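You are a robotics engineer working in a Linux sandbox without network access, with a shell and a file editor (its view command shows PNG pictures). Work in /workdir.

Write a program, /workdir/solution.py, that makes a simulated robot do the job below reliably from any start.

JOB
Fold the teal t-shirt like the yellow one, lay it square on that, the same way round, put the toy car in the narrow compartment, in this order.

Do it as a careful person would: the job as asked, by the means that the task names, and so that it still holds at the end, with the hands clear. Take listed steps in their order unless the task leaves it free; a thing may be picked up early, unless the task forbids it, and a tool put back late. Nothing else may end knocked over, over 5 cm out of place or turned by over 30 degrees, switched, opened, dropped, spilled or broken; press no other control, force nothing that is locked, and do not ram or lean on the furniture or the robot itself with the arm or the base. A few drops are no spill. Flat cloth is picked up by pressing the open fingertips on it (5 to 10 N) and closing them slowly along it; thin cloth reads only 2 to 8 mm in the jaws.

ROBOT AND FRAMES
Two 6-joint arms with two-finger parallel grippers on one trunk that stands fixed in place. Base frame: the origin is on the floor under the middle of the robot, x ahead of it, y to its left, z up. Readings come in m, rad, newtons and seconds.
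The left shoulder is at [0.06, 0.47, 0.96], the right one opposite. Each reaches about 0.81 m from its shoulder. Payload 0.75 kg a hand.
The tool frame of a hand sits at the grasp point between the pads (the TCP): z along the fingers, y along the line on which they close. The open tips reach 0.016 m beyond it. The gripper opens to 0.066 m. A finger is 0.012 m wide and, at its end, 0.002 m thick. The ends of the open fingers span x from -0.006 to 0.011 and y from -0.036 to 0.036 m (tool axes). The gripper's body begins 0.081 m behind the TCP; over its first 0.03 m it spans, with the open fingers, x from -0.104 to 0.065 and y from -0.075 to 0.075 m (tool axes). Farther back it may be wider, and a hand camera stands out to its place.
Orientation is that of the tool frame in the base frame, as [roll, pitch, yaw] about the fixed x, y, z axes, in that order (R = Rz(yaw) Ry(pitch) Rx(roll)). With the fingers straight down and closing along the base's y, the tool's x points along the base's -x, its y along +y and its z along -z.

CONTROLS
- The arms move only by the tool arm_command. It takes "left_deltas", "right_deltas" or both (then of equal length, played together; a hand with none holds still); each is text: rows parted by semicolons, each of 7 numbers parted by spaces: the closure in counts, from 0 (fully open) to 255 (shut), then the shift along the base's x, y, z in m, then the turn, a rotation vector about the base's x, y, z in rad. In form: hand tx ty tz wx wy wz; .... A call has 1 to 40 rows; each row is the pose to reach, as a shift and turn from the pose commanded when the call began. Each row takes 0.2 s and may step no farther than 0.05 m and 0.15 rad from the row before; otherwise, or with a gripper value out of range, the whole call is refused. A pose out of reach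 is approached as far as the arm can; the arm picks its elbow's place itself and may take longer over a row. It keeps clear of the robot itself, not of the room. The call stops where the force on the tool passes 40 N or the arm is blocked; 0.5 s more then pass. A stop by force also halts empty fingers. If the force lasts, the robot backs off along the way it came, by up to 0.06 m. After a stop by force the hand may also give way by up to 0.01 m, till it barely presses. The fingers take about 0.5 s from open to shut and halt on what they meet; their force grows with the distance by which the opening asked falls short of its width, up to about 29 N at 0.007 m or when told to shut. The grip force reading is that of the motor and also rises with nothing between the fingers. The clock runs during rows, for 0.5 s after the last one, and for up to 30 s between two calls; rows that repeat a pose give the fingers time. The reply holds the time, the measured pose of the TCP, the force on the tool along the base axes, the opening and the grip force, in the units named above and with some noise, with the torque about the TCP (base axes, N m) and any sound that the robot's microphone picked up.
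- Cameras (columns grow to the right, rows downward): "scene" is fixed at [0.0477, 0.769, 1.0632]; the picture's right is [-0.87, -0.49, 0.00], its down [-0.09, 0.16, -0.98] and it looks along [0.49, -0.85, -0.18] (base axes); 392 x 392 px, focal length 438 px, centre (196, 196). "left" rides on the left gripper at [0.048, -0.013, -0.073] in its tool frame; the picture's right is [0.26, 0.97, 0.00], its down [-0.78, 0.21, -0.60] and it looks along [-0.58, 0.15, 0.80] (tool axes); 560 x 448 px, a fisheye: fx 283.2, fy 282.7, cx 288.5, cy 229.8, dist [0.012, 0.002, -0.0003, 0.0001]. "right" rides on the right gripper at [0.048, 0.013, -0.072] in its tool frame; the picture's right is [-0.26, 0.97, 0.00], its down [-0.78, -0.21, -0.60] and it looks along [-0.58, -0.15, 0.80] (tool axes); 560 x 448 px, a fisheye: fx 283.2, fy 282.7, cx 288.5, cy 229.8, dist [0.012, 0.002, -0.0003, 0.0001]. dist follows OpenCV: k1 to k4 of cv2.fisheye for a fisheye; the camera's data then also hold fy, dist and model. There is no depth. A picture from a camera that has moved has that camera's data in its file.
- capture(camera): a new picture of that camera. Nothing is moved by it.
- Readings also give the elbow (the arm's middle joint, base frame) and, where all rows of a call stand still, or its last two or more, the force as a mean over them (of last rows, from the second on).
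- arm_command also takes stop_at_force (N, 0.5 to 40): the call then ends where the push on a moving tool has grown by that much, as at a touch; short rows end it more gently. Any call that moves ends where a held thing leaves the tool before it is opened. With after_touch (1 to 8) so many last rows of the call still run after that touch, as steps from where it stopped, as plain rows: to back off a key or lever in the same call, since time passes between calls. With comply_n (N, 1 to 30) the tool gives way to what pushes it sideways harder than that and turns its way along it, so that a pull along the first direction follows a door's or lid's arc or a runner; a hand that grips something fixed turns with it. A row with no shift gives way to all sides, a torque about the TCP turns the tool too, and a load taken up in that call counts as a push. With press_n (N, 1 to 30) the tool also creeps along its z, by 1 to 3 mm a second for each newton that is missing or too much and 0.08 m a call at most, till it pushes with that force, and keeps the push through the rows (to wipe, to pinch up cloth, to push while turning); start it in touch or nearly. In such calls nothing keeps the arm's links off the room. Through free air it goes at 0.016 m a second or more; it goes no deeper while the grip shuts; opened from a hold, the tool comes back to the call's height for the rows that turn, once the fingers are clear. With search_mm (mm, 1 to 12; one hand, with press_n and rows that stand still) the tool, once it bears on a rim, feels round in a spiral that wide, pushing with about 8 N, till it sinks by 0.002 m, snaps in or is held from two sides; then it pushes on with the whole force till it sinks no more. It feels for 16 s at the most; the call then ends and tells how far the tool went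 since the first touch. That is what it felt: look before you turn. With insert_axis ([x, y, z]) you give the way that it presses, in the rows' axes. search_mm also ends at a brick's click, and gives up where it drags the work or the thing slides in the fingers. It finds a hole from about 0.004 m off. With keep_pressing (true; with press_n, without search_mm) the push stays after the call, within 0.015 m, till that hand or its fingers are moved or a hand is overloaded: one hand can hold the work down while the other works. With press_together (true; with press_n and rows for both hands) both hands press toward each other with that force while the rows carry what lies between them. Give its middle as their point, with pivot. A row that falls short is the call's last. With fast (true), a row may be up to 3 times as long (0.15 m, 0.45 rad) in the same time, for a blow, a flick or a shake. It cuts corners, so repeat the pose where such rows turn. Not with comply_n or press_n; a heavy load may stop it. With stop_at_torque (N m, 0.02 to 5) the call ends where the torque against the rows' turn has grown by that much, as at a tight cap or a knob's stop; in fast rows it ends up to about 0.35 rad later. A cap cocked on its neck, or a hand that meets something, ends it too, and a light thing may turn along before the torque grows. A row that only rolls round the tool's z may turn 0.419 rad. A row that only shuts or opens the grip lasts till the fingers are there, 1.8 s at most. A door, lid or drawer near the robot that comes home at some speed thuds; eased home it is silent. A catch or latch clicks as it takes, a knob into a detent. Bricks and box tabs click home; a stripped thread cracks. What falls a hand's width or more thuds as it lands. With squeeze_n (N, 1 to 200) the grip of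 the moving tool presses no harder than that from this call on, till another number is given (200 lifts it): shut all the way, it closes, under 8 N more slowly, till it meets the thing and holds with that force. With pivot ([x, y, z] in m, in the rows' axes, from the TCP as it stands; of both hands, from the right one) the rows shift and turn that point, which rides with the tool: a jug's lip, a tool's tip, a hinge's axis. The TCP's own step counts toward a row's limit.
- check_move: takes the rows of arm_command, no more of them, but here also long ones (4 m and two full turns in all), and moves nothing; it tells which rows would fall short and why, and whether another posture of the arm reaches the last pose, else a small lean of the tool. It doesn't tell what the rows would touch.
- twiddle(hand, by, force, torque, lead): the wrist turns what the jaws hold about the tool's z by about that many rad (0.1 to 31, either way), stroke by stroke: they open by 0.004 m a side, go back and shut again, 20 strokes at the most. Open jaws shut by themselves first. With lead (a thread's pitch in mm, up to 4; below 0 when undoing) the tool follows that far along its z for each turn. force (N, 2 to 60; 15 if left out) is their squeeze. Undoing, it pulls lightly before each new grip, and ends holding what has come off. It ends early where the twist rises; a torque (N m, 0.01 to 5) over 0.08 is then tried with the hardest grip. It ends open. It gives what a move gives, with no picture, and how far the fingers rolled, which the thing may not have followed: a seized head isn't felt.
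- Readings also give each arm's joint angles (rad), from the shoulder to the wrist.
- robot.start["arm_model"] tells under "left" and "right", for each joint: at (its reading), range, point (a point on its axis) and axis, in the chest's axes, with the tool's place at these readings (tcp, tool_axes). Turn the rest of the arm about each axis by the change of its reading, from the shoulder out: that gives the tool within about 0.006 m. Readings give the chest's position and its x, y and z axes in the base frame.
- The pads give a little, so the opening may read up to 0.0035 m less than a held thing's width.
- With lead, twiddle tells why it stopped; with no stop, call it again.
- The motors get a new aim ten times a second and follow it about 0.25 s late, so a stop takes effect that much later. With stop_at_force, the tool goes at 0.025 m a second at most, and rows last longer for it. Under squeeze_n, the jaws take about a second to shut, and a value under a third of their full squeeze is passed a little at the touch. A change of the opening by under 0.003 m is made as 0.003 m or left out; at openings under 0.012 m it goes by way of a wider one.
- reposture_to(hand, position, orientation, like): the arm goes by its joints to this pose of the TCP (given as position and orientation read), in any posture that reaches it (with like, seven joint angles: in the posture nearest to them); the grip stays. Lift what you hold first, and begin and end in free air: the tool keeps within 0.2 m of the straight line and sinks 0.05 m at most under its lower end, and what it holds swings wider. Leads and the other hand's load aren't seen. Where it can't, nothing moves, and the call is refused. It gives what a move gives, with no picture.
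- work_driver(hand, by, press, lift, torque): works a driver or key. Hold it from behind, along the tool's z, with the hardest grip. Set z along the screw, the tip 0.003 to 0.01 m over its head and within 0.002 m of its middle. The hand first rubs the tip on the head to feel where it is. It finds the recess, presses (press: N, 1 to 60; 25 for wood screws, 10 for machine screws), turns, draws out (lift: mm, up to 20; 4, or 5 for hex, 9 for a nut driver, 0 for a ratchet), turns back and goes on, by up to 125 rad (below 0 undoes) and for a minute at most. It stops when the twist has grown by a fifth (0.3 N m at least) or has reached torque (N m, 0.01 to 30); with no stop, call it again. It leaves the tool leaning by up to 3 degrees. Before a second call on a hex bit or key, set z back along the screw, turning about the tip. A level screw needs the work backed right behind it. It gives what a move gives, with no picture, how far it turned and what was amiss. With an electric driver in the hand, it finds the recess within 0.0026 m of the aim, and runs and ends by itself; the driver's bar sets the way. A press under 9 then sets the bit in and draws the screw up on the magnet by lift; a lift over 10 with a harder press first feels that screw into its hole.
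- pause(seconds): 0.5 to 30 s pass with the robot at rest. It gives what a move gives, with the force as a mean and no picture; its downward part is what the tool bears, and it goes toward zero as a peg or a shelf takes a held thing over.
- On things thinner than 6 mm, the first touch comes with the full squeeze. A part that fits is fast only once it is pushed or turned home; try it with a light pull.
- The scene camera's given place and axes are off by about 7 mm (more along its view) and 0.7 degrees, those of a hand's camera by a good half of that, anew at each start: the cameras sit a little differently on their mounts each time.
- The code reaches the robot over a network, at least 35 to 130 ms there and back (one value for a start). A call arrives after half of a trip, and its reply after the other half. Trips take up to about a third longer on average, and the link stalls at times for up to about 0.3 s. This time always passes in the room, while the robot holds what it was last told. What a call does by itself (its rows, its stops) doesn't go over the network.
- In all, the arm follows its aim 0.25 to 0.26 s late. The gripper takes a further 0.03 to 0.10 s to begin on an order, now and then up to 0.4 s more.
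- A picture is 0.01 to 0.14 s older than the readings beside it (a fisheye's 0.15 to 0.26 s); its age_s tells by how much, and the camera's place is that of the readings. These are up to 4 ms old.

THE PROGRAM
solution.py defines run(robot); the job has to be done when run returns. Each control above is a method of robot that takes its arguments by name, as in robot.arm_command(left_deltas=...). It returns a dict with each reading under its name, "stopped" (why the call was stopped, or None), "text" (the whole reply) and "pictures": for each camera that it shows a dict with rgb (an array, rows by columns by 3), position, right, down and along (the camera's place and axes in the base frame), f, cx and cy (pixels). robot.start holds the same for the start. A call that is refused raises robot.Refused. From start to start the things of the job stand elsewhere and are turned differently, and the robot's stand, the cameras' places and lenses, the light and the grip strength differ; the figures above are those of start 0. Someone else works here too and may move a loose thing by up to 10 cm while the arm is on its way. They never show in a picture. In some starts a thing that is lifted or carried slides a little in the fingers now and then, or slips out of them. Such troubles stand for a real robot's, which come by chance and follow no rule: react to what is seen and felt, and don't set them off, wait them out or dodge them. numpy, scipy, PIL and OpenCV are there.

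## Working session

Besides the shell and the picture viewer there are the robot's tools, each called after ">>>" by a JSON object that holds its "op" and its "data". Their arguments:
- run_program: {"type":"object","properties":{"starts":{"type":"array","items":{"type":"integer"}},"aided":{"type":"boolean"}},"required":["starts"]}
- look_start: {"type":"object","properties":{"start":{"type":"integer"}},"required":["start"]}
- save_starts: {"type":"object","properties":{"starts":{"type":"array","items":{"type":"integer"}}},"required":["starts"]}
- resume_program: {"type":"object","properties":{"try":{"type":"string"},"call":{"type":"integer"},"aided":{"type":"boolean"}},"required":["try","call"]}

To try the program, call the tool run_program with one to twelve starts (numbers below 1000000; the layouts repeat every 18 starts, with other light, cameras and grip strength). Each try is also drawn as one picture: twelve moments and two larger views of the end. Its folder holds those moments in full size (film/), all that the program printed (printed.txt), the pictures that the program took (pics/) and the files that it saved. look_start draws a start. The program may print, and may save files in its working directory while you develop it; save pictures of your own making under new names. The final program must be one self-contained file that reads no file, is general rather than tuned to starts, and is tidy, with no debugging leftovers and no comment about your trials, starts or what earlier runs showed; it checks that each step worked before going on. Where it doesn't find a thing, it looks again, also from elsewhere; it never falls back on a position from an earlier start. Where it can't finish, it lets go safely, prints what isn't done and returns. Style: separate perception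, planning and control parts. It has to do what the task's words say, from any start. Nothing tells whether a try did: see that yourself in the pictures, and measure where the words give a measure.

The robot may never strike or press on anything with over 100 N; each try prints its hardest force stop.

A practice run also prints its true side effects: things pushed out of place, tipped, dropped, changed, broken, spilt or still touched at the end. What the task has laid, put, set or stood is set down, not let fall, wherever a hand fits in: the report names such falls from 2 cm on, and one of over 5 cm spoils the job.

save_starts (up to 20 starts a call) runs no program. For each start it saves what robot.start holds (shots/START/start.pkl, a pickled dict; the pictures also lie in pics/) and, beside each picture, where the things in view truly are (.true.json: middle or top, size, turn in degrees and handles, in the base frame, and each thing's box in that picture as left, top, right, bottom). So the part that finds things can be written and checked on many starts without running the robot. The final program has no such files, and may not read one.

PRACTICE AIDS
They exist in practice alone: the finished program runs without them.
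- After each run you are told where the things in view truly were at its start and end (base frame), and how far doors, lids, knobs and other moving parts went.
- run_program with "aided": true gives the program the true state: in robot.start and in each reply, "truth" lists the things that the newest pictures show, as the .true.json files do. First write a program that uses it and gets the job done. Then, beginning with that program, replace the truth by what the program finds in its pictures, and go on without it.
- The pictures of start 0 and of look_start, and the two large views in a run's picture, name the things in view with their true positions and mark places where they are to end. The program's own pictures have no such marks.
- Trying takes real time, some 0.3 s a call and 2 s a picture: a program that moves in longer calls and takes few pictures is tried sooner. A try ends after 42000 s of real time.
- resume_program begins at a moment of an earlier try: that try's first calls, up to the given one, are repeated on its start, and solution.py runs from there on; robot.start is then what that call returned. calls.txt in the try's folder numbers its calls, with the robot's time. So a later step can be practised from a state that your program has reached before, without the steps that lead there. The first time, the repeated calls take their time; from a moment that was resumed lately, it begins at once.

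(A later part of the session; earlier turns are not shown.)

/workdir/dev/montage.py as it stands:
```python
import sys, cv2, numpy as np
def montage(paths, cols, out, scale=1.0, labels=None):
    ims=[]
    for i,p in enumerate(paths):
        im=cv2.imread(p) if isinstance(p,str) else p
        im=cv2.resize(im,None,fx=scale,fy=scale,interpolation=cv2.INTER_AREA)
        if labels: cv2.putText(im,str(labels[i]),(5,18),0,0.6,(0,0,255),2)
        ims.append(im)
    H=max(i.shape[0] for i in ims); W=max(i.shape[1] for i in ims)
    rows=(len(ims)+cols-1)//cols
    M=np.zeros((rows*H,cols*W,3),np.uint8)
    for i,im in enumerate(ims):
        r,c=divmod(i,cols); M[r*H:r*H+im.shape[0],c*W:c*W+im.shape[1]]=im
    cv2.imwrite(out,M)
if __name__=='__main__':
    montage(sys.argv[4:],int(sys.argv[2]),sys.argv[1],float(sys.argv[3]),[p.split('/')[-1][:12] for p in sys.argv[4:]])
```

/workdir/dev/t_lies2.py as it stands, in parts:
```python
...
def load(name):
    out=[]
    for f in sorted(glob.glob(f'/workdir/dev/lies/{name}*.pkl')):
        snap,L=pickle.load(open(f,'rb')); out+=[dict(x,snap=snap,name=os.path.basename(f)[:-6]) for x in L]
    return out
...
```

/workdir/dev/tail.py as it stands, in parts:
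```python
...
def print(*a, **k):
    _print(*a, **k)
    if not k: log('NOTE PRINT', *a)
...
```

```bash
cd /workdir; cat dev/tail.py; cat dev/b56.sh; cat dev/build.sh; cat dev/t_m.py; ls dev; diff -r dev/src055 src | head -400
```

```text
# ===================================================================== DEV HARNESS (not part of the final program)
import os, glob, pickle, time, sys, traceback
np.set_printoptions(suppress=True, linewidth=200, precision=4)
_T0 = time.time(); _SHOTS = []; _SNAPS = []; _JOB = [None]
OPTS = dict(scene=False, stop=None, first=None)
def log(*a):
    with open('log.txt', 'a') as f: print(*a, file=f)
def note(*a): log('NOTE', *a)
_print = print
def print(*a, **k):
    _print(*a, **k)
    if not k: log('NOTE PRINT', *a)
def freeze(x):
    if isinstance(x, tuple) and hasattr(x, '_fields'): return ('NT', type(x).__name__, [freeze(v) for v in x])
    if isinstance(x, (Room, Plan)): return ('OB', type(x).__name__, freeze(vars(x)))
    if isinstance(x, dict): return {k: freeze(v) for k, v in x.items()}
    if isinstance(x, list): return [freeze(v) for v in x]
    return x
def thaw(x):
    if isinstance(x, tuple) and len(x) == 3 and isinstance(x[0], str) and x[0] == 'NT': return globals()[x[1]](*[thaw(v) for v in x[2]])
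    if isinstance(x, tuple) and len(x) == 3 and isinstance(x[0], str) and x[0] == 'OB':
        o = object.__new__(globals()[x[1]]); vars(o).update(thaw(x[2])); return o
    if isinstance(x, dict): return {k: thaw(v) for k, v in x.items()}
    if isinstance(x, list): return [thaw(v) for v in x]
    return x
class Proxy:
    def __init__(s, robot):
        s.r = robot; s.Refused = robot.Refused; s.start = dict(robot.start); s.n = 0; s.t = s.start['time_s']
        if 'arm_model' not in s.start:
            first = pickle.load(open('/workdir/shots/0/start.pkl', 'rb'))
            s.start['arm_model'] = first['arm_model']; s.start.setdefault('chest position', first['chest position'])
    def shot(s, camera, o):
        b = _JOB[0].hands
        _SHOTS.append(dict(side=camera, pic=o['pictures'][camera], truth=o.get('truth'), read={k: tuple(v) for k, v in b.read.items()}, w=dict(b.width),
                           errors=b.arms[camera].errors.copy() if camera in HANDS else None, t=s.t))
        T = [t for t in o.get('truth') or [] if t['name'].startswith('teal')]
        log(f'  shot {len(_SHOTS)-1} {camera}', *([T[0].get(k) for k in ('own_corners', 'neck', 'top_z')] if T else []))
    def scene(s):
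        s.n += 1; s.shot('scene', s.r.capture(camera='scene'))
    def __getattr__(s, name):
        def call(**k):
            o = getattr(s.r, name)(**k); s.n += 1; s.t = o.get('time_s', s.t); s.last = o
            if name == 'capture': s.shot(k['camera'], o)
            return o
        return call
def _flush(): pickle.dump(_SHOTS, open('log.pkl', 'wb'))
_play = Body.play
def _logged_play(b, paths, openings=None):
    try: _play(b, paths, openings)
    finally:
        o = getattr(b.robot, 'last', None)
        for h in paths if o and 'text' in o else ():
            P = b.pose(h)
            log(f"  #{b.robot.n} t={b.robot.t:.1f} ({time.time()-_T0:.0f}s) {sys._getframe(2).f_code.co_name.replace("_filmed_move","move")} {h} tip={P.tip.round(4)} e={((P.tip-b.aim[h].tip)*1000).round(1)} eR={np.degrees(rotvec(P.R@b.aim[h].R.T)).round(1)} w={b.width[h]} m={min(b.arms[h].margin(p) for p in paths[h]):.2f} F={o.get(h+'_wrist_force')}")
Body.play = _logged_play
_early = early_end
def early_end(reply):
    r = _early(reply)
    if r: note('STOP', reply['time_s'], r[:160])
    return r
def _noting(name, show):
    f = globals()[name]
    def g(*a, **k):
        r = f(*a, **k)
        try: note(name, show(r, *a))
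        except Exception as e: note(name, 'show failed', e)
        return r
    globals()[name] = g
def _blk(b): return b and f'c={b.centre.round(3)} yaw={np.degrees(b.yaw):.0f} size={np.round(b.size,3)}'
_noting('find_shirt', lambda r, v, *a: r and f'n={len(v)} shot={len(_SHOTS)-1} {_blk(r.block(0.0))} star={r.star} whole={r.whole}')
_noting('fit_pattern', lambda r, *a: f'{r.origin.round(3)} {np.degrees(r.angle):.0f} fit={r.fit:.2f}')
_noting('folded_edge', lambda r, *a: (r * 1000).round().astype(int))
_noting('hanging_ends', lambda r, v, h: (np.round(r, 3).tolist(), h.round(3)))
_noting('corner_to_lift', lambda r, *a: r and (r.place.round(3), round(np.degrees(r.sharpness))))
for _n in ('find_pile', 'find_box', 'find_car', 'find_compartment', 'box_for_laying', 'parking_place', 'handover_place'): _noting(_n, lambda r, *a: _blk(r))
_noting('packet_fault', lambda r, s, p, *a: f'{r} size={p.size.round(3)} star={p.local(s.star).round(3)} out={sticking_out(s,p):.3f} creases={creased_area(s,p)*1e6:.0f}')
_noting('calibrate', lambda r, *a: np.round(r, 4)); 
_set_opening = Body.set_opening
def _logged_set(b, hands, opening, rows=1):
    _set_opening(b, hands, opening, rows)
    if opening == SHUT: note('SHUT', {h: (b.width[h], b.pose(h).tip.round(3).tolist()) for h in hands})
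Body.set_opening = _logged_set
_scoop = Hands.scoop
def _logged_scoop(b, *a, **k):
    try: return _scoop(b, *a, **k)
    finally: note('SCOOP', {h: (b.width[h], b.pose(h).tip.round(3).tolist()) for h in HANDS})
Hands.scoop = _logged_scoop
class Halt(Exception): pass
def _staged(name):
    f = getattr(Job, name)
    def g(job):
        b = job.hands; _flush()
        state = dict(step=name, t=b.robot.t, job=freeze({k: v for k, v in vars(job).items() if k not in ('robot', 'hands', 'arms')}),
                     hands=freeze({k: v for k, v in vars(b).items() if k not in ('robot', 'arms')}), errors={h: b.arms[h].errors for h in HANDS},
                     model=b.robot.start['arm_model'], chest=b.robot.start['chest position'])
        _SNAPS.append(state); pickle.dump(_SNAPS, open('snaps.pkl', 'wb'))
        note(f'STEP {name} after call {b.robot.n} t={b.robot.t:.1f} real={time.time()-_T0:.0f}')
        if OPTS['stop'] and OPTS['stop'](name, [s['step'] for s in _SNAPS]): raise Halt()
        return f(job)
    g.__name__ = name; setattr(Job, name, g)
STEPS = [n for n in ('survey', 'spread', 'fetch', 'fold_side', 'fold_across', 'lay_on_pile', 'check_pile', 'stow_car', 'tidy_up') if hasattr(Job, n)]
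def run(robot):
    for n in STEPS: _staged(n)
    note('CLOCK', time.strftime('%H:%M:%S'), os.cpu_count())
    robot = Proxy(robot); s = os.getcwd().split('start')[-1]; snap = None
    if robot.t > 0:
        for f in sorted(glob.glob(f'/workdir/runs/*_start{s}/snaps.pkl'))[::-1]:
            for x in pickle.load(open(f, 'rb')):
                if snap is None and abs(x['t'] - robot.t) < 0.6 and all(dist(x['hands']['read'][h][2][0], robot.start[h + '_position']) < 0.02 for h in HANDS):
                    snap = x; note('resumed from', f, x['step'], x['t']); robot.start['arm_model'] = x['model']; robot.start['chest position'] = x['chest']
    job = _JOB[0] = Job(robot); step = 'survey'
    if snap:
        vars(job).update(thaw(snap['job'])); vars(job.hands).update(thaw(snap['hands'])); step = snap['step']
        for h in HANDS: job.arms[h].errors = snap['errors'][h]
    try:
        if OPTS.get('mid'): return OPTS['mid'](_restore(job, s))
        step = OPTS['first'] or step
        if step != 'tidy_up': job.work(getattr(job, step))
        job.work(job.tidy_up, 4)
        print('undone', job.undone)
    except Halt: print('halted')
    except Exception: print(traceback.format_exc()[-1500:])
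    finally: _flush()
_move = Body.move
def _filmed_move(b, step=0.028, turn=0.1, opening=None, **ways):
    caller = sys._getframe(1).f_code.co_name
    cuts = OPTS['scene'] and len(ways) == 2 and OPTS['scene'].get(caller)
    if not cuts: return _move(b, step, turn, opening, **ways)
    for lo, hi in zip([0] + cuts, cuts + [99]):
        _move(b, step, turn, opening, **{h: w[lo:hi] for h, w in ways.items()}); b.robot.scene()
Body.move = _filmed_move

def _restore(job, s):
    """Rebuild the state in the middle of a step from an earlier log."""
    b = job.hands; t = b.robot.t
    for f in sorted(glob.glob(f'/workdir/runs/*_start{s}/log.txt'))[::-1]:
        L = [m for m in (re.match(r'\s+#(\d+) t=(\S+) \S+ \S+ (left|right) tip=\[(.*?)\] e=\[(.*?)\] eR=\[(.*?)\] w=(\S+)', l) for l in open(f)) if m]
        if not any(abs(float(m[2]) - t) < 0.3 for m in L) or not os.path.exists(f.replace('log.txt', 'snaps.pkl')): continue
        snaps = pickle.load(open(f.replace('log.txt', 'snaps.pkl'), 'rb')); snap = [x for x in snaps if x['t'] <= t][-1:]
        if not snap: continue
        snap = snap[0]; later = [x for x in snaps if x['t'] > t][:1] or [snap]
        b.arms.update({h: Arm(snap['model'][h], np.array(snap['chest'])) for h in HANDS})
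        vars(job).update(thaw(later[0]['job']))
        for h in HANDS: b.arms[h].errors = snap['errors'][h]
        last = {h: [m for m in L if m[3] == h and float(m[2]) < t + 0.3][-1] for h in HANDS}
        if any(dist(np.array(last[h][4].split(), float), b.pose(h).tip) > 0.004 for h in HANDS): continue
        for h, m in last.items():
            P = b.pose(h); e, eR = (np.array(m[k].split(), float) for k in (5, 6))
            b.aim[h] = Pose(P.tip - e / 1000, Rotation.from_rotvec(-rad(eR)).as_matrix() @ P.R)
            b.lag[h] = np.zeros(6); b.sent[h] = b.commands(h, [b.aim[h]])[0][0]
            b.holding[h] = float(m[7]) < 0.015; b.opening[h] = SHUT if b.holding[h] else float(m[7])
        b.adrift = False; note('restored from', f, t); return job
    raise RuntimeError('no log')
def _variant():
    q = open('/workdir/dev/queue.txt').read().split(); open('/workdir/dev/queue.txt', 'w').write(' '.join(q[1:])); note('VARIANT', q[0]); return q[0]

_noting('front_is_up', lambda r, *a: r)
_noting('open_sleeves', lambda r, *a: [c.place.round(3) for c in r])
_DROP = dict(armed=None, done=False)
def practise_drop(plan, hands, leg):
    """Open a hand part-way through a planned move, once, to get a crumpled shirt to practise on."""
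    f = globals()[plan]
    def g(*a, **k):
        if not _DROP['done']: _DROP['armed'] = (hands, leg)
        return f(*a, **k)
    globals()[plan] = g
    inner = Body.move
    def _filmed_move(b, step=0.028, turn=0.1, opening=None, **ways):
        if not _DROP['armed']: return inner(b, step, turn, opening, **ways)
        _DROP.update(armed=None, done=True)
        inner(b, step, turn, opening, **{h: w[:leg] for h, w in ways.items()})
        b.set_opening(hands, 0.03); note('DROP', plan, hands, leg)
        b.move(**{h: backed(b.aim[h], 0.03) for h in hands})
        raise Failure('a hand was opened for practice')
    Body.move = _filmed_move
def halt_at_side_fold():
    f = globals()['sleeve_pinch']
    def g(*a, **k):
        if _DROP['done']: raise Halt()
        return f(*a, **k)
    globals()['sleeve_pinch'] = g
START = int(os.getcwd().split('start')[-1]) if 'start' in os.getcwd() else -1
./build.sh dev "
F={72:('hoisting',['left'],2),73:('diagonal_lay',['left'],2),74:('diagonal_lay',['right'],2),76:('curtain_lay',['left'],4),77:('curtain_lay',['right'],4),78:('side_fold',['left'],3),79:('side_fold',['right'],3),80:('collar_flip',['left'],4),81:('collar_flip',['right'],5),83:('carrying',['left'],3),85:('carrying',['right'],5),86:('carrying',['left','right'],5)}[START]
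practise_drop(*F)
if F[0]!='side_fold': halt_at_side_fold()
OPTS['stop']=lambda name,hist: time.time()-_T0>4200 or (F[0]=='side_fold' and name=='lay_on_pile' and hist.count(name)>1)
"
#!/bin/bash
# build.sh            -> the clean program;  build.sh dev ['python lines'] -> with the harness
cd /workdir
python3 - "$@" <<'PY'
import glob,sys
s="\n\n".join(open(f).read() for f in sorted(glob.glob('/workdir/src/*.py')))
open('/workdir/dev/sol.py','w').write(s)
if len(sys.argv)>1: s+=open('/workdir/dev/tail.py').read()+"\n"+"\n".join(sys.argv[2:])+"\n"
compile(s,'solution','exec')
if len(sys.argv)<2 or sys.argv[1]!='none': open('/workdir/solution.py','w').write(s)
PY
from h import *
arms={h:Arm(MODEL[h],np.array([0,0,0.96])) for h in HANDS}
L,R=arms['left'],arms['right']
for near,left in ((0.236,0.47),(0.28,0.32),(0.334,0.47),(0.384,0.42)):
    bench=Bench(near,min(-0.05,left-0.39),left); place=hanging_place(bench)
    print(near,{h:[round(arms[h].margin(p),2) for p in setting_down(arms[h],Pose(np.array(s),tool_axes(0)),bench)] for h,s in (('left',(0.78,0.29,1.1)),('right',(0.69,-0.04,1.07)))})
    for sw in (-35,15): print('   ',sw,[round(min(map(R.margin,taking_the_end(R,bench,np.append(R.shoulder[:2]+r*along(R.bearing(place)),z),rad(sw)))),2) for r in (0.66,0.705,0.725) for z in (0.89,0.95,1.03)])
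    for span in (0.3,0.41,0.46):
        w=diagonal_lay(arms,bench,span,0.395); print('   ',span,{h:round(min(map(arms[h].margin,w[h])),2) for h in HANDS})
__pycache__
b56.sh
ba.py
base.py
benches.pkl
build.sh
crop.py
dry.py
ed.py
exp1.py
fric.py
g.sh
h.py
last.sh
layouts.py
lies
lines.py
m0.png
m12.png
m6.png
montage.py
ms.png
mv.py
necks0.pkl
necks1.pkl
ov.py
packets.py
packs.pkl
pick.py
queue.txt
raw.py
runviews.py
show.py
sol.py
src055
src_old
steps.py
steps2.py
steps3.py
steps4.py
t.png
t1.png
t_b.py
t_cal.py
t_col.py
t_hem.py
t_kin.py
t_lies.py
t_lies2.py
t_m.py
t_neck.py
t_neck2.py
t_neck3.py
t_o.py
t_pack.py
t_pack2.py
t_pack3.py
t_plan.py
t_r.py
t_r2.py
t_span.py
t_strip.py
t_th.py
t_w.py
t_w2.py
t_x.py
t_y.py
t_z.py
tail.py
top.py
tv.py
u.png
v.sh
viz.py
diff -r dev/src055/b3_shirt.py src/b3_shirt.py
15,18d14
<     def fill(self):
<         """The share of its block that it covers."""
<         return cv2.contourArea(np.float32(self.outline)) / np.prod(self.block(0.0).size)
< 
125a122
> NECK, NECK_RADIUS = np.array([0.0, 0.367]), 0.055
173,175c170,186
< def open_sleeve_tips(shirt):
<     """The corners that are the tips of sleeves lying flat, that of the shirt's own right sleeve first."""
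<     tips = []
---
> def front_is_up(shirt, lie):
>     """Whether the print shows or, as that may be covered, the dark seam of the front's deep neckline."""
>     spokes = along(rad(np.linspace(-150, -30, 49))).T
>     arcs = NECK + np.multiply.outer(NECK_RADIUS + np.array([-0.005, 0.0, 0.005]), spokes)
>     darkness = []
>     for view in shirt.views:
>         light = np.log(cv2.GaussianBlur(view.rgb[..., 1].astype(np.float32), (0, 0), 0.7) + 4)
>         for shift in itertools.product(np.linspace(-0.006, 0.006, 13), repeat=2):
>             pixels = view.project(np.insert(lie.table(arcs + shift), 2, shirt.z, axis=2))
>             inner, seam, outer = sample(light, pixels).reshape(3, 7, 7).mean(2)
>             darkness.append(np.sort(np.minimum(inner, outer) - seam)[1])
>     return shirt.star is not None or max(darkness) > 0.022
> 
> 
> def open_sleeves(shirt):
>     """Places near the tips of sleeves that lie flat, that on the shirt's own right sleeve first."""
>     places = []
178,180c189,192
<         if lie.fit > 0.92:
<             tips.append(shirt.corner_near(lie.table(SLEEVE_TIP * side)))
<     return [tip for tip in tips if tip]
---
>         tip = shirt.corner_near(lie.table(SLEEVE_TIP * side))
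>         if lie.fit > 0.92 and tip:
>             places.append(tip._replace(place=shirt.nearest(lie.table((0.75 * SLEEVE_TIP + 0.25 * SHOULDER) * side))))
>     return places
diff -r dev/src055/c_planning.py src/c_planning.py
94,95c94,95
< HANGING_END_Z, HANGING_LENGTH = 0.93, 0.41
< LEFT_YAW = 60
---
> HANGING_END_Z, HANGING_LENGTH, LEVEL_REACH = 0.93, 0.41, 0.725
> EASY_LAY_X, FARTHEST_LAY_X = 0.352, 0.395       # where the shirt may lie for the left hand to reach its shoulder
109,110c109,110
< def corner_to_lift(arm, shirt, bench, collar, attempt):
<     """The corner to lift the shirt by: a sleeve's tip, else one toward the collar, else a near and sharp one."""
---
> def corner_to_lift(arm, shirt, bench, direction, attempt):
>     """The corner to lift the shirt by: a sleeve's, else a sharp one that lies in this direction or near the arm."""
112c112
<         return (arm.margin(raised(corner_pinch(arm, corner, 0.012), -0.015)) > 0.05
---
>         return (arm.margin(raised(corner_pinch(arm, corner, 0.012), -0.015)) > 0.03
116,118c116,117
<         if collar is None:
<             return arm.radius(corner.place) + (corner.sharpness < rad(60))
<         return -corner.place @ along(collar + rad(45))
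---
>         remoteness = arm.radius(corner.place) if direction is None else -corner.place @ along(direction)
>         return remoteness + (corner.sharpness < rad(60))
120c119
<     choice = list(filter(usable, open_sleeve_tips(shirt) + sorted(shirt.corners(), key=rank)))
---
>     choice = list(filter(usable, open_sleeves(shirt) + sorted(shirt.corners(), key=rank)))
132a132,135
> def holding_up(arm, place):
>     return reaching(arm, np.append(place, HANGING_END_Z + HANGING_LENGTH), arm.bearing(place), least=rad(60))
> 
> 
135,137c138,139
<     return [raised(start, 0.04),
<             reaching(arm, np.append((start.tip[:2] + place) / 2, 1.1), arm.bearing(place), least=rad(30)),
<             reaching(arm, np.append(place, HANGING_END_Z + HANGING_LENGTH), arm.bearing(place), least=rad(60))]
---
>     halfway = reaching(arm, np.append((start.tip[:2] + place) / 2, 1.1), arm.bearing(place), least=rad(30))
>     return [raised(start, 0.04), halfway, holding_up(arm, place)]
148,150c150,152
< def taking_the_end(arm, bench, end):
<     """A nearly level approach to the hanging end."""
<     poses = [Pose(end, tool_axes(arm.bearing(hanging_place(bench)) - rad(35), rad(lean))) for lean in (78, 70, 62, 54)]
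---
> def taking_the_end(arm, bench, end, swing):
>     """A nearly level approach to the hanging end, swung off the arm's bearing by this angle."""
>     poses = [Pose(end, tool_axes(arm.bearing(hanging_place(bench)) + swing, rad(lean))) for lean in (78, 70, 62, 54)]
155c157
< def diagonal_lay(arms, bench, span):
---
> def diagonal_lay(arms, bench, span, farthest):
157c159,160
<     x, y = np.clip(bench.near + 0.015, 0.27, 0.35), min(bench.right + 0.05, bench.left - 0.41)
---
>     x = min(bench.near + 0.05, farthest)
>     y = min(bench.right + 0.05, bench.left - max(span, 0.41))
166,171c169,173
<     """A way that lays cloth, held by one hand, down on the bench."""
<     if start.tip[2] < TABLE_Z + 0.06:
<         return [Pose(np.maximum(start.tip, [bench.near + 0.02, -1.0, 0.0]), start.R)]
<     place = hanging_place(bench)
<     out = along(arm.bearing(place))
<     legs = [((2 * start.tip[:2] + place) / 3, 0.38), (place, 0.42), (place + 0.05 * out, 0.27), (place - 0.1 * out, 0.03)]
---
>     """A way that lays cloth, which hangs from one hand, down on the bench."""
>     out = along(arm.bearing(hanging_place(bench)))
>     place = arm.shoulder[:2] + min(arm.radius(hanging_place(bench)), 0.7) * out
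>     legs = [((2 * start.tip[:2] + place) / 3, 0.38), (place, 0.42), (place + 0.07 * out, 0.27),
>             (place - 0.07 * out, 0.03)]
187c189
<     far, yaws = min(x + 0.44, 0.795), rad([LEFT_YAW, 65])
---
>     far, yaws = min(x + 0.44, 0.795), rad([60, 65])
285,286c287,288
< def fetching_pinch(arm, shirt, collar, box, floor_at):
<     """A pinch on a stray shirt: within its outline, toward its collar, within reach and clear of the box's walls."""
---
> def fetching_pinch(arm, shirt, direction, box, floor_at):
>     """A pinch on a stray shirt: within its outline, toward a direction, within reach and clear of the box's walls."""
291c293
<              + 0.1 * places @ along(np.pi if collar is None else collar) - 0.3 * np.maximum(arm.radius(places), 0.58))
---
>              + 0.1 * places @ along(direction or np.pi) - 0.3 * np.maximum(arm.radius(places), 0.58))
diff -r dev/src055/d_control.py src/d_control.py
243,244c243,245
<         self.move(**{h: reaching(self.arms[h], self.aim[h].tip + UP * up, yaw_of(self.aim[h]))
<                      if self.arms[h].margin(raised(self.aim[h], up)) < 0.05 else raised(self.aim[h], up) for h in hands})
---
>         poses = {h: raised(self.aim[h], up) for h in hands}
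>         self.move(**{h: pose if self.arms[h].margin(pose) > 0.05 else reaching(self.arms[h], pose.tip, yaw_of(pose))
>                      for h, pose in poses.items()})
diff -r dev/src055/e_task.py src/e_task.py
5c5
< MOST_STEPS = 70
---
> MOST_STEPS = 40
20,22c20,24
<         self.shirt_place = self.collar = None
<         self.way_back = None        # how to put back a held thing other than the shirt
<         self.surveys = self.failed_liftings = self.foldings = 0
---
>         self.shirt_place = None
>         self.collar = None          # the heading of the collar on the shirt that is being folded
>         self.loose_end = None       # the heading in which a good corner to lift it by is to be sought
>         self.way_back = {}          # for each hand, how to put back what it holds
>         self.surveys = self.liftings = self.failed_liftings = self.foldings = 0
56a59
>             self.heap = None
151,152c154
<         corner = corner_to_lift(left, shirt, self.bench, self.collar, self.failed_liftings // 2)
<         self.failed_liftings += 1
---
>         corner = corner_to_lift(left, shirt, self.bench, self.loose_end, self.failed_liftings)
154a157
>         self.liftings, self.failed_liftings = self.liftings + 1, self.failed_liftings + 1
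157c160
<         self.collar, self.shirt_place = None, np.array([self.bench.near + 0.15, self.bench.right + 0.2])
---
>         self.loose_end, self.shirt_place = None, np.array([self.bench.near + 0.15, self.bench.right + 0.2])
161c164
<         hands.move(**diagonal_lay(self.arms, self.bench, span))
---
>         hands.move(**diagonal_lay(self.arms, self.bench, span, EASY_LAY_X if self.liftings == 1 else FARTHEST_LAY_X))
162a166
>         self.loose_end = rad((40, -110, 0)[self.liftings % 3])
170c174
<         for higher in (-0.003, 0.008, 0.02):
---
>         for higher, swing in ((-0.003, -35), (0.003, 15), (0.015, -35)):
179c183
<                 hands.move(0.03, opening=0.055, right=taking_the_end(arm, self.bench, end))
---
>                 hands.move(0.03, opening=0.055, right=taking_the_end(arm, self.bench, self.hand_over(end), rad(swing)))
183c187,188
<             hands.move(0.04, 0.13, FULL_OPENING, right=arc[::-1])
---
>                 hands.move(opening=0.055, right=backed(hands.aim["right"], 0.08))
>             hands.move(0.04, 0.13, FULL_OPENING, right=arc[1::-1])
185a191,200
>     def hand_over(self, end):
>         """Bring the hanging end within the right hand's reach; gives where it then is."""
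>         hands, arm = self.hands, self.arms["right"]
>         if arm.radius(end) < LEVEL_REACH:
>             return end
>         holder, shift = hands.pose("left").tip, (LEVEL_REACH - 0.02 - arm.radius(end)) * along(arm.bearing(end))
>         hands.move(0.01, left=holding_up(self.arms["left"], holder[:2] + shift))
>         hands.look(wait=1.0)
>         return end + hands.pose("left").tip - holder
> 
189c204
<         shirt = self.look_at_shirt(enough=lambda shirt: shirt.star is not None)
---
>         shirt = self.look_at_shirt(enough=lambda shirt: shirt.star is not None or len(shirt.views) > 1)
191,193c206,210
<         if lie.fit < 0.8 or shirt.star is None or dist(lie.table(HEM_CORNER), hands.pose("right").tip[:2]) > 0.09:
<             raise Failure("the shirt has not come to lie open on its back")
<         hands.pinch("left", lambda extra: shoulder_pinch(self.arms["left"], shirt, lie, 0.009 + extra), 0.026)
---
>         if lie.fit < 0.8 or dist(lie.table(HEM_CORNER), hands.pose("right").tip[:2]) > 0.09:
>             raise Failure("the shirt has not come to lie open")
>         if not front_is_up(shirt, lie):
>             raise Failure("the shirt has come to lie on its front")
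>         hands.pinch("left", lambda extra: shoulder_pinch(self.arms["left"], shirt, lie, 0.012 + extra), 0.026)
201c218
<         self.shirt_place = np.array([self.bench.near + 0.15, self.bench.right + 0.18])
---
>         self.collar, self.shirt_place = np.pi / 2, np.array([self.bench.near + 0.15, self.bench.right + 0.18])
207c224
<         pose = fetching_pinch(self.arms[hand], shirt, self.collar, self.box, self.floor_at)
---
>         pose = fetching_pinch(self.arms[hand], shirt, self.loose_end, self.box, self.floor_at)
210,212c227,228
<         self.hands.move(0.035, **{hand: setting_down(self.arms[hand], raised(pose, 0.05), self.bench)})
<         self.hands.release([hand], 0.04)
<         self.collar, self.shirt_place = None, hanging_place(self.bench)
---
>         self.hands.move(**{hand: raised(pose, 0.07)})
>         self.put_down(hand)
217c233
<         self.foldings += 1
---
>         self.foldings, self.loose_end = self.foldings + 1, self.collar + rad(45)
223a240,245
>     def fold(self, ways):
>         """Make a fold with both hands; should one lose its hold, the other lays the cloth back."""
>         self.way_back = {h: raised(pose, 0.015) for h, pose in self.hands.held().items()}
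>         self.hands.move(0.025, 0.13, **ways)
>         self.way_back = {}
> 
236c258
<         self.hands.move(0.025, 0.13, **side_fold(self.arms, lie, self.hands.held(), crease))
---
>         self.fold(side_fold(self.arms, lie, self.hands.held(), crease))
252c274
<         self.hands.move(0.025, 0.13, **collar_flip(self.arms, self.bench, strip, self.hands.held()))
---
>         self.fold(collar_flip(self.arms, self.bench, strip, self.hands.held()))
261,263d282
<         views = self.look_at_box()
<         self.pile = find_pile(views) or self.pile
<         self.compartment = find_compartment(views, self.box, self.pile)
265a285,286
>         if self.box.distance(packet.centre) < 0.05:
>             return self.check_pile
269a291,293
>         views = self.look_at_box()
>         self.pile = find_pile(views) or self.pile
>         self.compartment = find_compartment(views, self.box, self.pile)
276a301
>         self.shirt_place = self.pile.centre
282,283d306
<         self.look_at_box()
<         self.shirt_place = self.pile.centre
285d307
<         local = self.pile.local(shirt.outline)
287,288d308
<         if np.abs(np.abs([local.min(0), local.max(0)]) - PACKET_SIZE / 2).max() > 0.023 + self.leeway():
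<             fault = "it does not lie square on the yellow one"
290a311,314
>         self.look_at_box()
>         local = self.pile.local(shirt.outline)
>         if np.abs(np.abs([local.min(0), local.max(0)]) - PACKET_SIZE / 2).max() > 0.023 + self.leeway():
>             return self.start_again("it does not lie square on the yellow one")
326c350
<         self.way_back = []
---
>         self.way_back = {hand: []}
330c354
<         self.way_back = way[-2::-1] + [grip]
---
>         self.way_back = {hand: way[-2::-1] + [grip]}
334c358
<         self.car, self.way_back = goal, None
---
>         self.car, self.way_back = goal, {}
356c380
<         self.way_back = []
---
>         self.way_back = {"right": []}
362c386
<         self.way_back = None
---
>         self.way_back = {}
369,370c393,394
<         hands, way_back, self.way_back = self.hands, self.way_back, None
<         holding = [h for h in HANDS if hands.holding[h]]
---
>         hands = self.hands
>         holding = [h for h in HANDS if hands.holding[h]][:1]
372,375c396,397
<         for action in (lambda: hands.release([h for h in HANDS if h not in holding[:1]], 0.04),
<                        lambda: hands.move(**{h: setting_down(self.arms[h], hands.aim[h], self.bench)
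<                                              if way_back is None else way_back for h in holding[:1]}),
<                        lambda: hands.release(holding[:1], 0.04, 0.14), hands.rest):
---
>         for action in (lambda: hands.release([h for h in HANDS if h not in holding], 0.04),
>                        lambda: holding and self.put_down(*holding), hands.rest):
379a402,416
>         self.way_back = {}
> 
>     def put_down(self, hand):
>         """Put what this hand holds back where it was taken, else on the bench."""
>         hands, pose = self.hands, self.hands.aim[hand]
>         on_the_table = self.heap and self.heap.centre[0] > self.bench.near + 0.05
>         if hand in self.way_back:
>             hands.move(**{hand: self.way_back[hand]})
>         elif on_the_table and pose.tip[2] < TABLE_Z + 0.06:
>             hands.move(**{hand: Pose(np.maximum(pose.tip, [self.bench.near + 0.03, -1.0, 0.0]), pose.R)})
>         else:
>             self.shirt_place = hanging_place(self.bench)
>             self.loose_end = self.arms[hand].bearing(self.shirt_place) + np.pi
>             hands.move(0.035, **{hand: setting_down(self.arms[hand], pose, self.bench)})
>         hands.release([hand], max(hands.width[hand] + 0.006, 0.04), 0.14)
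```

```bash
cd /workdir/dev; cat h.py; cat ed.py; python3 - <<'E'
from h import *
import pickle
B=pickle.load(open('benches.pkl','rb'))
print(type(B)); 
for k in (B if isinstance(B,dict) else range(len(B))): print(k, np.round(B[k],3))
E
```

```text
import sys,os,glob,pickle,time
sys.path.insert(0,'/workdir/dev')
for _f in sorted(glob.glob(os.environ.get('SRC','/workdir/src')+'/*.py')): exec(compile(open(_f).read(),_f,'exec'),globals())
np.set_printoptions(suppress=True,linewidth=200,precision=4)
from montage import montage
d=np.radians
MODEL=pickle.load(open('/workdir/shots/0/start.pkl','rb'))['arm_model']
T0=time.time(); STATES={}; SHOTS=[]
def log(*a):
    with open('log.txt','a') as f: print(*a,file=f)
def key(reply): return (round(reply['time_s'],1),)+tuple(np.round(reply['left_position'],2))+tuple(np.round(reply['right_position'],2))
def trace(b,paths):
    o=b.reply
    for h in paths:
        P=b.pose(h)
        log(f"  t={o['time_s']:.1f} ({time.time()-T0:.0f}s) {h} tip={P.tip.round(4)} e={((P.tip-b.aim[h].tip)*1000).round(1)} eR={np.degrees(rotvec(P.R@b.aim[h].R.T)).round(1)} w={b.width[h]} gf={b.grip_force[h]} F={o[h+'_wrist_force']}",(o['stopped'] or '')[:90], 'SHORT '+o['text'][o['text'].find('short')-60:][:200] if 'short' in o['text'] else '')
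    STATES[o['time_s']]=dict(sent=dict(b.sent),aim=dict(b.aim),lag=dict(b.lag),opening=dict(b.opening),read=dict(b.read))
    pickle.dump({t:{k:{h:tuple(v) if isinstance(v,tuple) else v for h,v in x.items()} for k,x in s.items()} for t,s in STATES.items()},open('states.pkl','wb'))
def startno(): return int(os.getcwd().split('start')[-1])
def body(robot,cal=True):
    b=Body(robot,robot.start.get('arm_model') or MODEL); s=startno()
    if cal:
        f=f'/workdir/cal/{s}.pkl'
        X=pickle.load(open(f if os.path.exists(f) else f'/workdir/runs/004_start{s}/cal.pkl','rb'))[0]
        for h in HANDS: b.arms[h].errors=X[h]; b.restart(h)
    t=robot.start['time_s']
    if t>0:
        for f in sorted(glob.glob(f'/workdir/runs/*_start{s}/states.pkl'))[::-1]:
            S=pickle.load(open(f,'rb')); ts=[x for x in S if x<=t+0.15]
            if ts and t-max(ts)<4 and all(dist(S[max(ts)]['read'][h][0],b.read[h].tip)<0.003 for h in HANDS):
                x=S[max(ts)]; b.lag=x['lag']; b.opening=x['opening']; b.sent={h:Pose(*x['sent'][h]) for h in HANDS}; b.aim={h:Pose(*x['aim'][h]) for h in HANDS}; log('state from',f,max(ts)); break
        for h in HANDS: b.holding[h]=b.opening[h]==SHUT and b.width[h]>0.001
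    return b
def shot(b,h,settle=True):
    if settle and h!='scene': b.take(b.robot.pause(seconds=0.5))
    o=b.robot.capture(camera=h); pic=o['pictures'][h]
    rec=dict(side=h,pic=pic,truth=o.get('truth'),read={k:tuple(v) for k,v in b.read.items()},w=dict(b.width),errors=b.arms[h].errors.copy() if h in HANDS else None)
    SHOTS.append(rec); pickle.dump(SHOTS,open('log.pkl','wb'))
    for t in o.get('truth') or []:
        if t['name'].startswith('teal'): log('  shot',len(SHOTS)-1,h,'truth',t.get('own_corners'),t.get('neck'),t.get('lies_open'),t.get('top_z'))
    return rec
def teal(rec):
    for t in rec['truth'] or []:
        if t['name'].startswith('teal'): return t
def fit(b,h,tip,yaw,free=True):
    a=b.arms[h]; tip=np.array(tip,float); best=None
    for lean in d(np.arange(0,50 if tip[2]<0.85 else 90,2.5)):
        P=Pose(tip,tool_axes(yaw,lean,a.bearing(tip) if free else yaw)); m=a.margin(P)
        if m>0.15: return P
        if best is None or m>best[0]: best=(m,P)
    log('LOW margin',h,tip,best[0]); return best[1]
def pinch(b,h,xy,yaw,opening=0.035,force=8,rows=6,lift=0.03,R=None,z=0):
    a=b.arms[h]
    if R is None:
        best=None
        for lean in d(np.arange(0,50,2.5)):
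            s=1 if np.cos(yaw-a.bearing(xy))>0 else -1
            R=tool_axes(yaw,s*lean); m=min(a.margin(Pose(above(xy,k),R)) for k in (-0.01,0.06))
            if best is None or m>best[0]: best=(m,R)
            if m>0.15: break
        R=best[1]
    b.travel(opening=opening,**{h:Pose(above(xy,0.07+z),R)})
    b.move(step=0.02,**{h:Pose(above(xy,0.022+z),R)})
    e=b.pose(h).tip-b.aim[h].tip; e[2]=0
    depth=force*a.radius(xy)**2/310
    b.move(step=0.008,**{h:Pose(above(xy,z-depth)-e,R)})
    b.set_opening([h],SHUT,rows)
    if lift: b.move(step=0.015,**{h:Pose(above(xy,lift+z),R)})
    b.holding[h]=b.width[h]>EMPTY_WIDTH
    log('PINCH',h,xy,b.width[h],b.grip_force[h]); return b.holding[h]
def cam_of(rec):
    c=Camera(rec['pic'])
    if rec['side'] in HANDS:
        a=Arm(MODEL[rec['side']],np.array([0,0,0.96])); a.errors=rec['errors']; r=Pose(*rec['read'][rec['side']]); t=a.true_pose(r); M=t.R@r.R.T
        c.p=t.tip+M@(c.p+c.R@a.errors[15:18]-r.tip); c.R=M@c.R@rot(a.errors[12:15])
    return c
def sync(b):
    for h,s in zip(HANDS,(1,-1)):
        P=Pose(np.array([0.36,0.3*s,1.08]),tool_axes(0))
        b.take(b.robot.reposture_to(hand=h,position=tcp(P).tolist(),orientation=Rotation.from_matrix(P.R).as_euler('xyz').tolist()))
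        b.sent[h]=P; b.aim[h]=b.pose(h)
def look(b,*pts,h='left',yaw=0):
    for p in pts:
        b.travel(opening=0.066,**{h:fit(b,h,p,d(yaw))}); r=shot(b,h)
    return r
PARK=Pose(np.array([0.3,-0.25,1.0]),tool_axes(d(30)))
def slide(b,h,p,q,yaw,turn,force=6,opening=0.066,z=0.003):
    a=b.arms[h]; p=np.array(p,float); q=np.array(q,float)
    b.travel(opening=opening,**{h:Pose(above(p,0.06),tool_axes(yaw))})
    dep=lambda x: z-force*a.radius(x)**2/310
    b.move(step=0.012,**{h:Pose(above(p,dep(p)),tool_axes(yaw))})
    b.move(step=0.02,turn=0.08,**{h:Pose(above(q,dep(q)),tool_axes(yaw+turn))})
    b.move(**{h:Pose(above(q,0.07),tool_axes(yaw+turn))})
def release(b,hands,opening=0.03,up=0.08):
    b.set_opening(hands,opening); b.move(**{h:Pose(b.aim[h].tip+UP*up,b.aim[h].R) for h in hands})
def pinch_R(b,h,xy,yaw):
    a=b.arms[h]; best=None
    for lean in d(np.arange(0,50,2.5)):
        s=1 if np.cos(yaw-a.bearing(xy))>0 else -1
        R=tool_axes(yaw,s*lean); m=min(a.margin(Pose(above(xy,k),R)) for k in (-0.01,0.06))
        if best is None or m>best[0]: best=(m,R)
        if m>0.15: break
    if best[0]<0.05: log('LOW pinch',h,xy,best[0])
    return best[1]
def pinch2(b,opening=0.03,force=7,rows=5,lift=0.02,**T):
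    """T: hand -> (xy,yaw) or (xy,R)"""
    R={h:pinch_R(b,h,*T[h]) if np.ndim(T[h][1])==0 else T[h][1] for h in T}; P=lambda z,e=None:{h:Pose(above(T[h][0],z[h] if isinstance(z,dict) else z)-(e[h] if e else 0),R[h]) for h in T}
    b.travel(opening=opening,**P(0.075)); b.move(step=0.02,**P(0.025))
    e={h:b.pose(h).tip-b.aim[h].tip for h in T}
    for h in T: e[h][:2]+=along(b.arms[h].bearing(T[h][0]))*0.02*max(b.arms[h].radius(T[h][0])-0.4,0)
    b.move(step=0.009,**P({h:0.002-force*b.arms[h].radius(T[h][0])**2/310 for h in T},e))
    b.set_opening(list(T),SHUT,rows)
    at={h:b.pose(h).tip for h in T}
    if lift: b.move(step=0.015,**P(lift))
    for h in T: b.holding[h]=b.width[h]>EMPTY_WIDTH; log('PINCH',h,T[h][0],'at',at[h],b.width[h],b.grip_force[h])
DEBUG={}
def view(b,h,settle=True):
    r=shot(b,h,settle); v=View(r['pic'],b.arms[h],b.read[h]); v.truth=r['truth']; return v
def view_of(r):
    a=Arm(MODEL[r['side']],np.array([0,0,0.96])); a.errors=r['errors']; return View(r['pic'],a,Pose(*r['read'][r['side']]))
SURVEY=[((0.36,0.30,1.12),0,0,0),((0.44,0.42,1.05),60,0,0),((0.42,0.38,1.0),20,25,-90),((0.40,0.25,1.0),-20,25,90),((0.34,0.2,0.92),-10,0,0),((0.42,0.26,1.10),-80,0,0),((0.56,0.25,1.08),-150,22,-25),((0.52,0.22,1.05),-30,15,-25)]
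class W: pass
def setup(robot):
    """body + world; surveys at time 0, else loads the world of an earlier run of this start"""
    s=startno(); f=f'/workdir/cal/{s}.pkl'; g=f'/workdir/cal/w{s}.pkl'; w=W()
    if robot.start['time_s']==0:
        b=body(robot,os.path.exists(g)); sync(b)
        if not os.path.exists(g):
            V=[]
            for p,yaw,lean,to in SURVEY:
                b.travel(**{h:Pose(np.array(p)*[1,k,1],tool_axes(d(yaw*k),d(lean),d(to*k))) for h,k in zip(HANDS,(1,-1))})
                V+=[view(b,'left'),view(b,'right',False)]
            sent=dict(b.sent); T=calibrate(V,[b.arms[h] for h in HANDS])
            for h in HANDS: b.aim[h]=b.pose(h)
            pile=find_pile(V); box=find_box(V,pile)
            X=dict(table=T,pile=pile,box=box,comp=find_compartment(V,box),car=find_car(V),lid=find_lid(V,box))
            pickle.dump(({h:b.arms[h].errors for h in HANDS},tuple(T)),open(f,'wb')); pickle.dump({k:v and tuple(v) for k,v in X.items()},open(g,'wb'))
            os.rename('log.pkl','survey.pkl'); SHOTS.clear()
    else: b=body(robot)
    for k,v in pickle.load(open(g,'rb')).items(): setattr(w,k,v and (Table if k=='table' else Block)(*v))
    c=w.box.corners(); w.x0=w.table.near; w.y0=max(-0.05,c[:,1].max()+0.04 if c[np.argmax(c[:,1]),0]<w.x0+0.38 else -1)
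    log('NOTE world',w.table,w.y0)
    return b,w
def runno(): return int(os.path.basename(os.getcwd())[:3])
def see(b,target,yaws=(-25,20),height=0.45,h='left'):
    V=[]
    for y in yaws:
        b.travel(opening=0.066,**{h:viewing(b.arms[h],np.array(target)+perp(along(0))*y*0.002,height,d(y))}); V.append(view(b,h))
    return V
def press_depth(b,h,xy,force): return force*b.arms[h].radius(xy)**2/310
def pinchp(b,opening=0.03,force=7,rows=5,lift=0.02,**P):
    """P: hand -> Pose on the cloth"""
    up=lambda z,e=None:{h:Pose(P[h].tip+UP*(z[h] if isinstance(z,dict) else z)-(e[h] if e else 0),P[h].R) for h in P}
    b.travel(opening=opening,**up(0.075)); b.move(step=0.02,**up(0.025))
    e={h:b.pose(h).tip-b.aim[h].tip for h in P}
    for h in P: e[h][:2]+=along(b.arms[h].bearing(P[h].tip))*0.02*max(b.arms[h].radius(P[h].tip)-0.4,0)
    b.move(step=0.009,**up({h:0.002-press_depth(b,h,P[h].tip,force) for h in P},e))
    b.set_opening(list(P),SHUT,rows)
    at={h:b.pose(h).tip for h in P}
    if lift: b.move(step=0.015,**up(lift))
    for h in P: b.holding[h]=b.width[h]>EMPTY_WIDTH; log('PINCH',h,P[h].tip,'at',at[h],b.width[h],b.grip_force[h])
    return all(b.holding[h] for h in P)
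def wait(b,s): b.take(b.robot.pause(seconds=s)); b.check_holds()
def mark(b,name): log('NOTE MARK',name,'t=',b.reply['time_s'],f'real {time.time()-T0:.0f}')
def sub(f,a,b,n=1):
    s=open(f).read(); assert s.count(a)>=1,(f,a); open(f,'w').write(s.replace(a,b) if n==0 else s.replace(a,b,n))
def between(f,a,b,new):
    s=open(f).read(); i=s.index(a); j=s.index(b,i) if b else len(s); open(f,'w').write(s[:i]+new+s[j:])
A,B1,B2,B3,C,D,E=('/workdir/src/'+n+'.py' for n in ('a_geometry','b1_calibration','b2_things','b3_shirt','c_planning','d_control','e_task')); T='/workdir/dev/tail.py'
<class 'dict'>Traceback (most recent call last):
  File "<stdin>", line 5, in <module>
    return _wrapfunc(a, 'round', decimals=decimals, out=out)
    return _wrapit(obj, method, *args, **kwds)
    conv = _array_converter(obj)
ValueError: setting an array element with a sequence. The requested array has an inhomogeneous shape after 1 dimensions. The detected shape was (2,) + inhomogeneous part.
```

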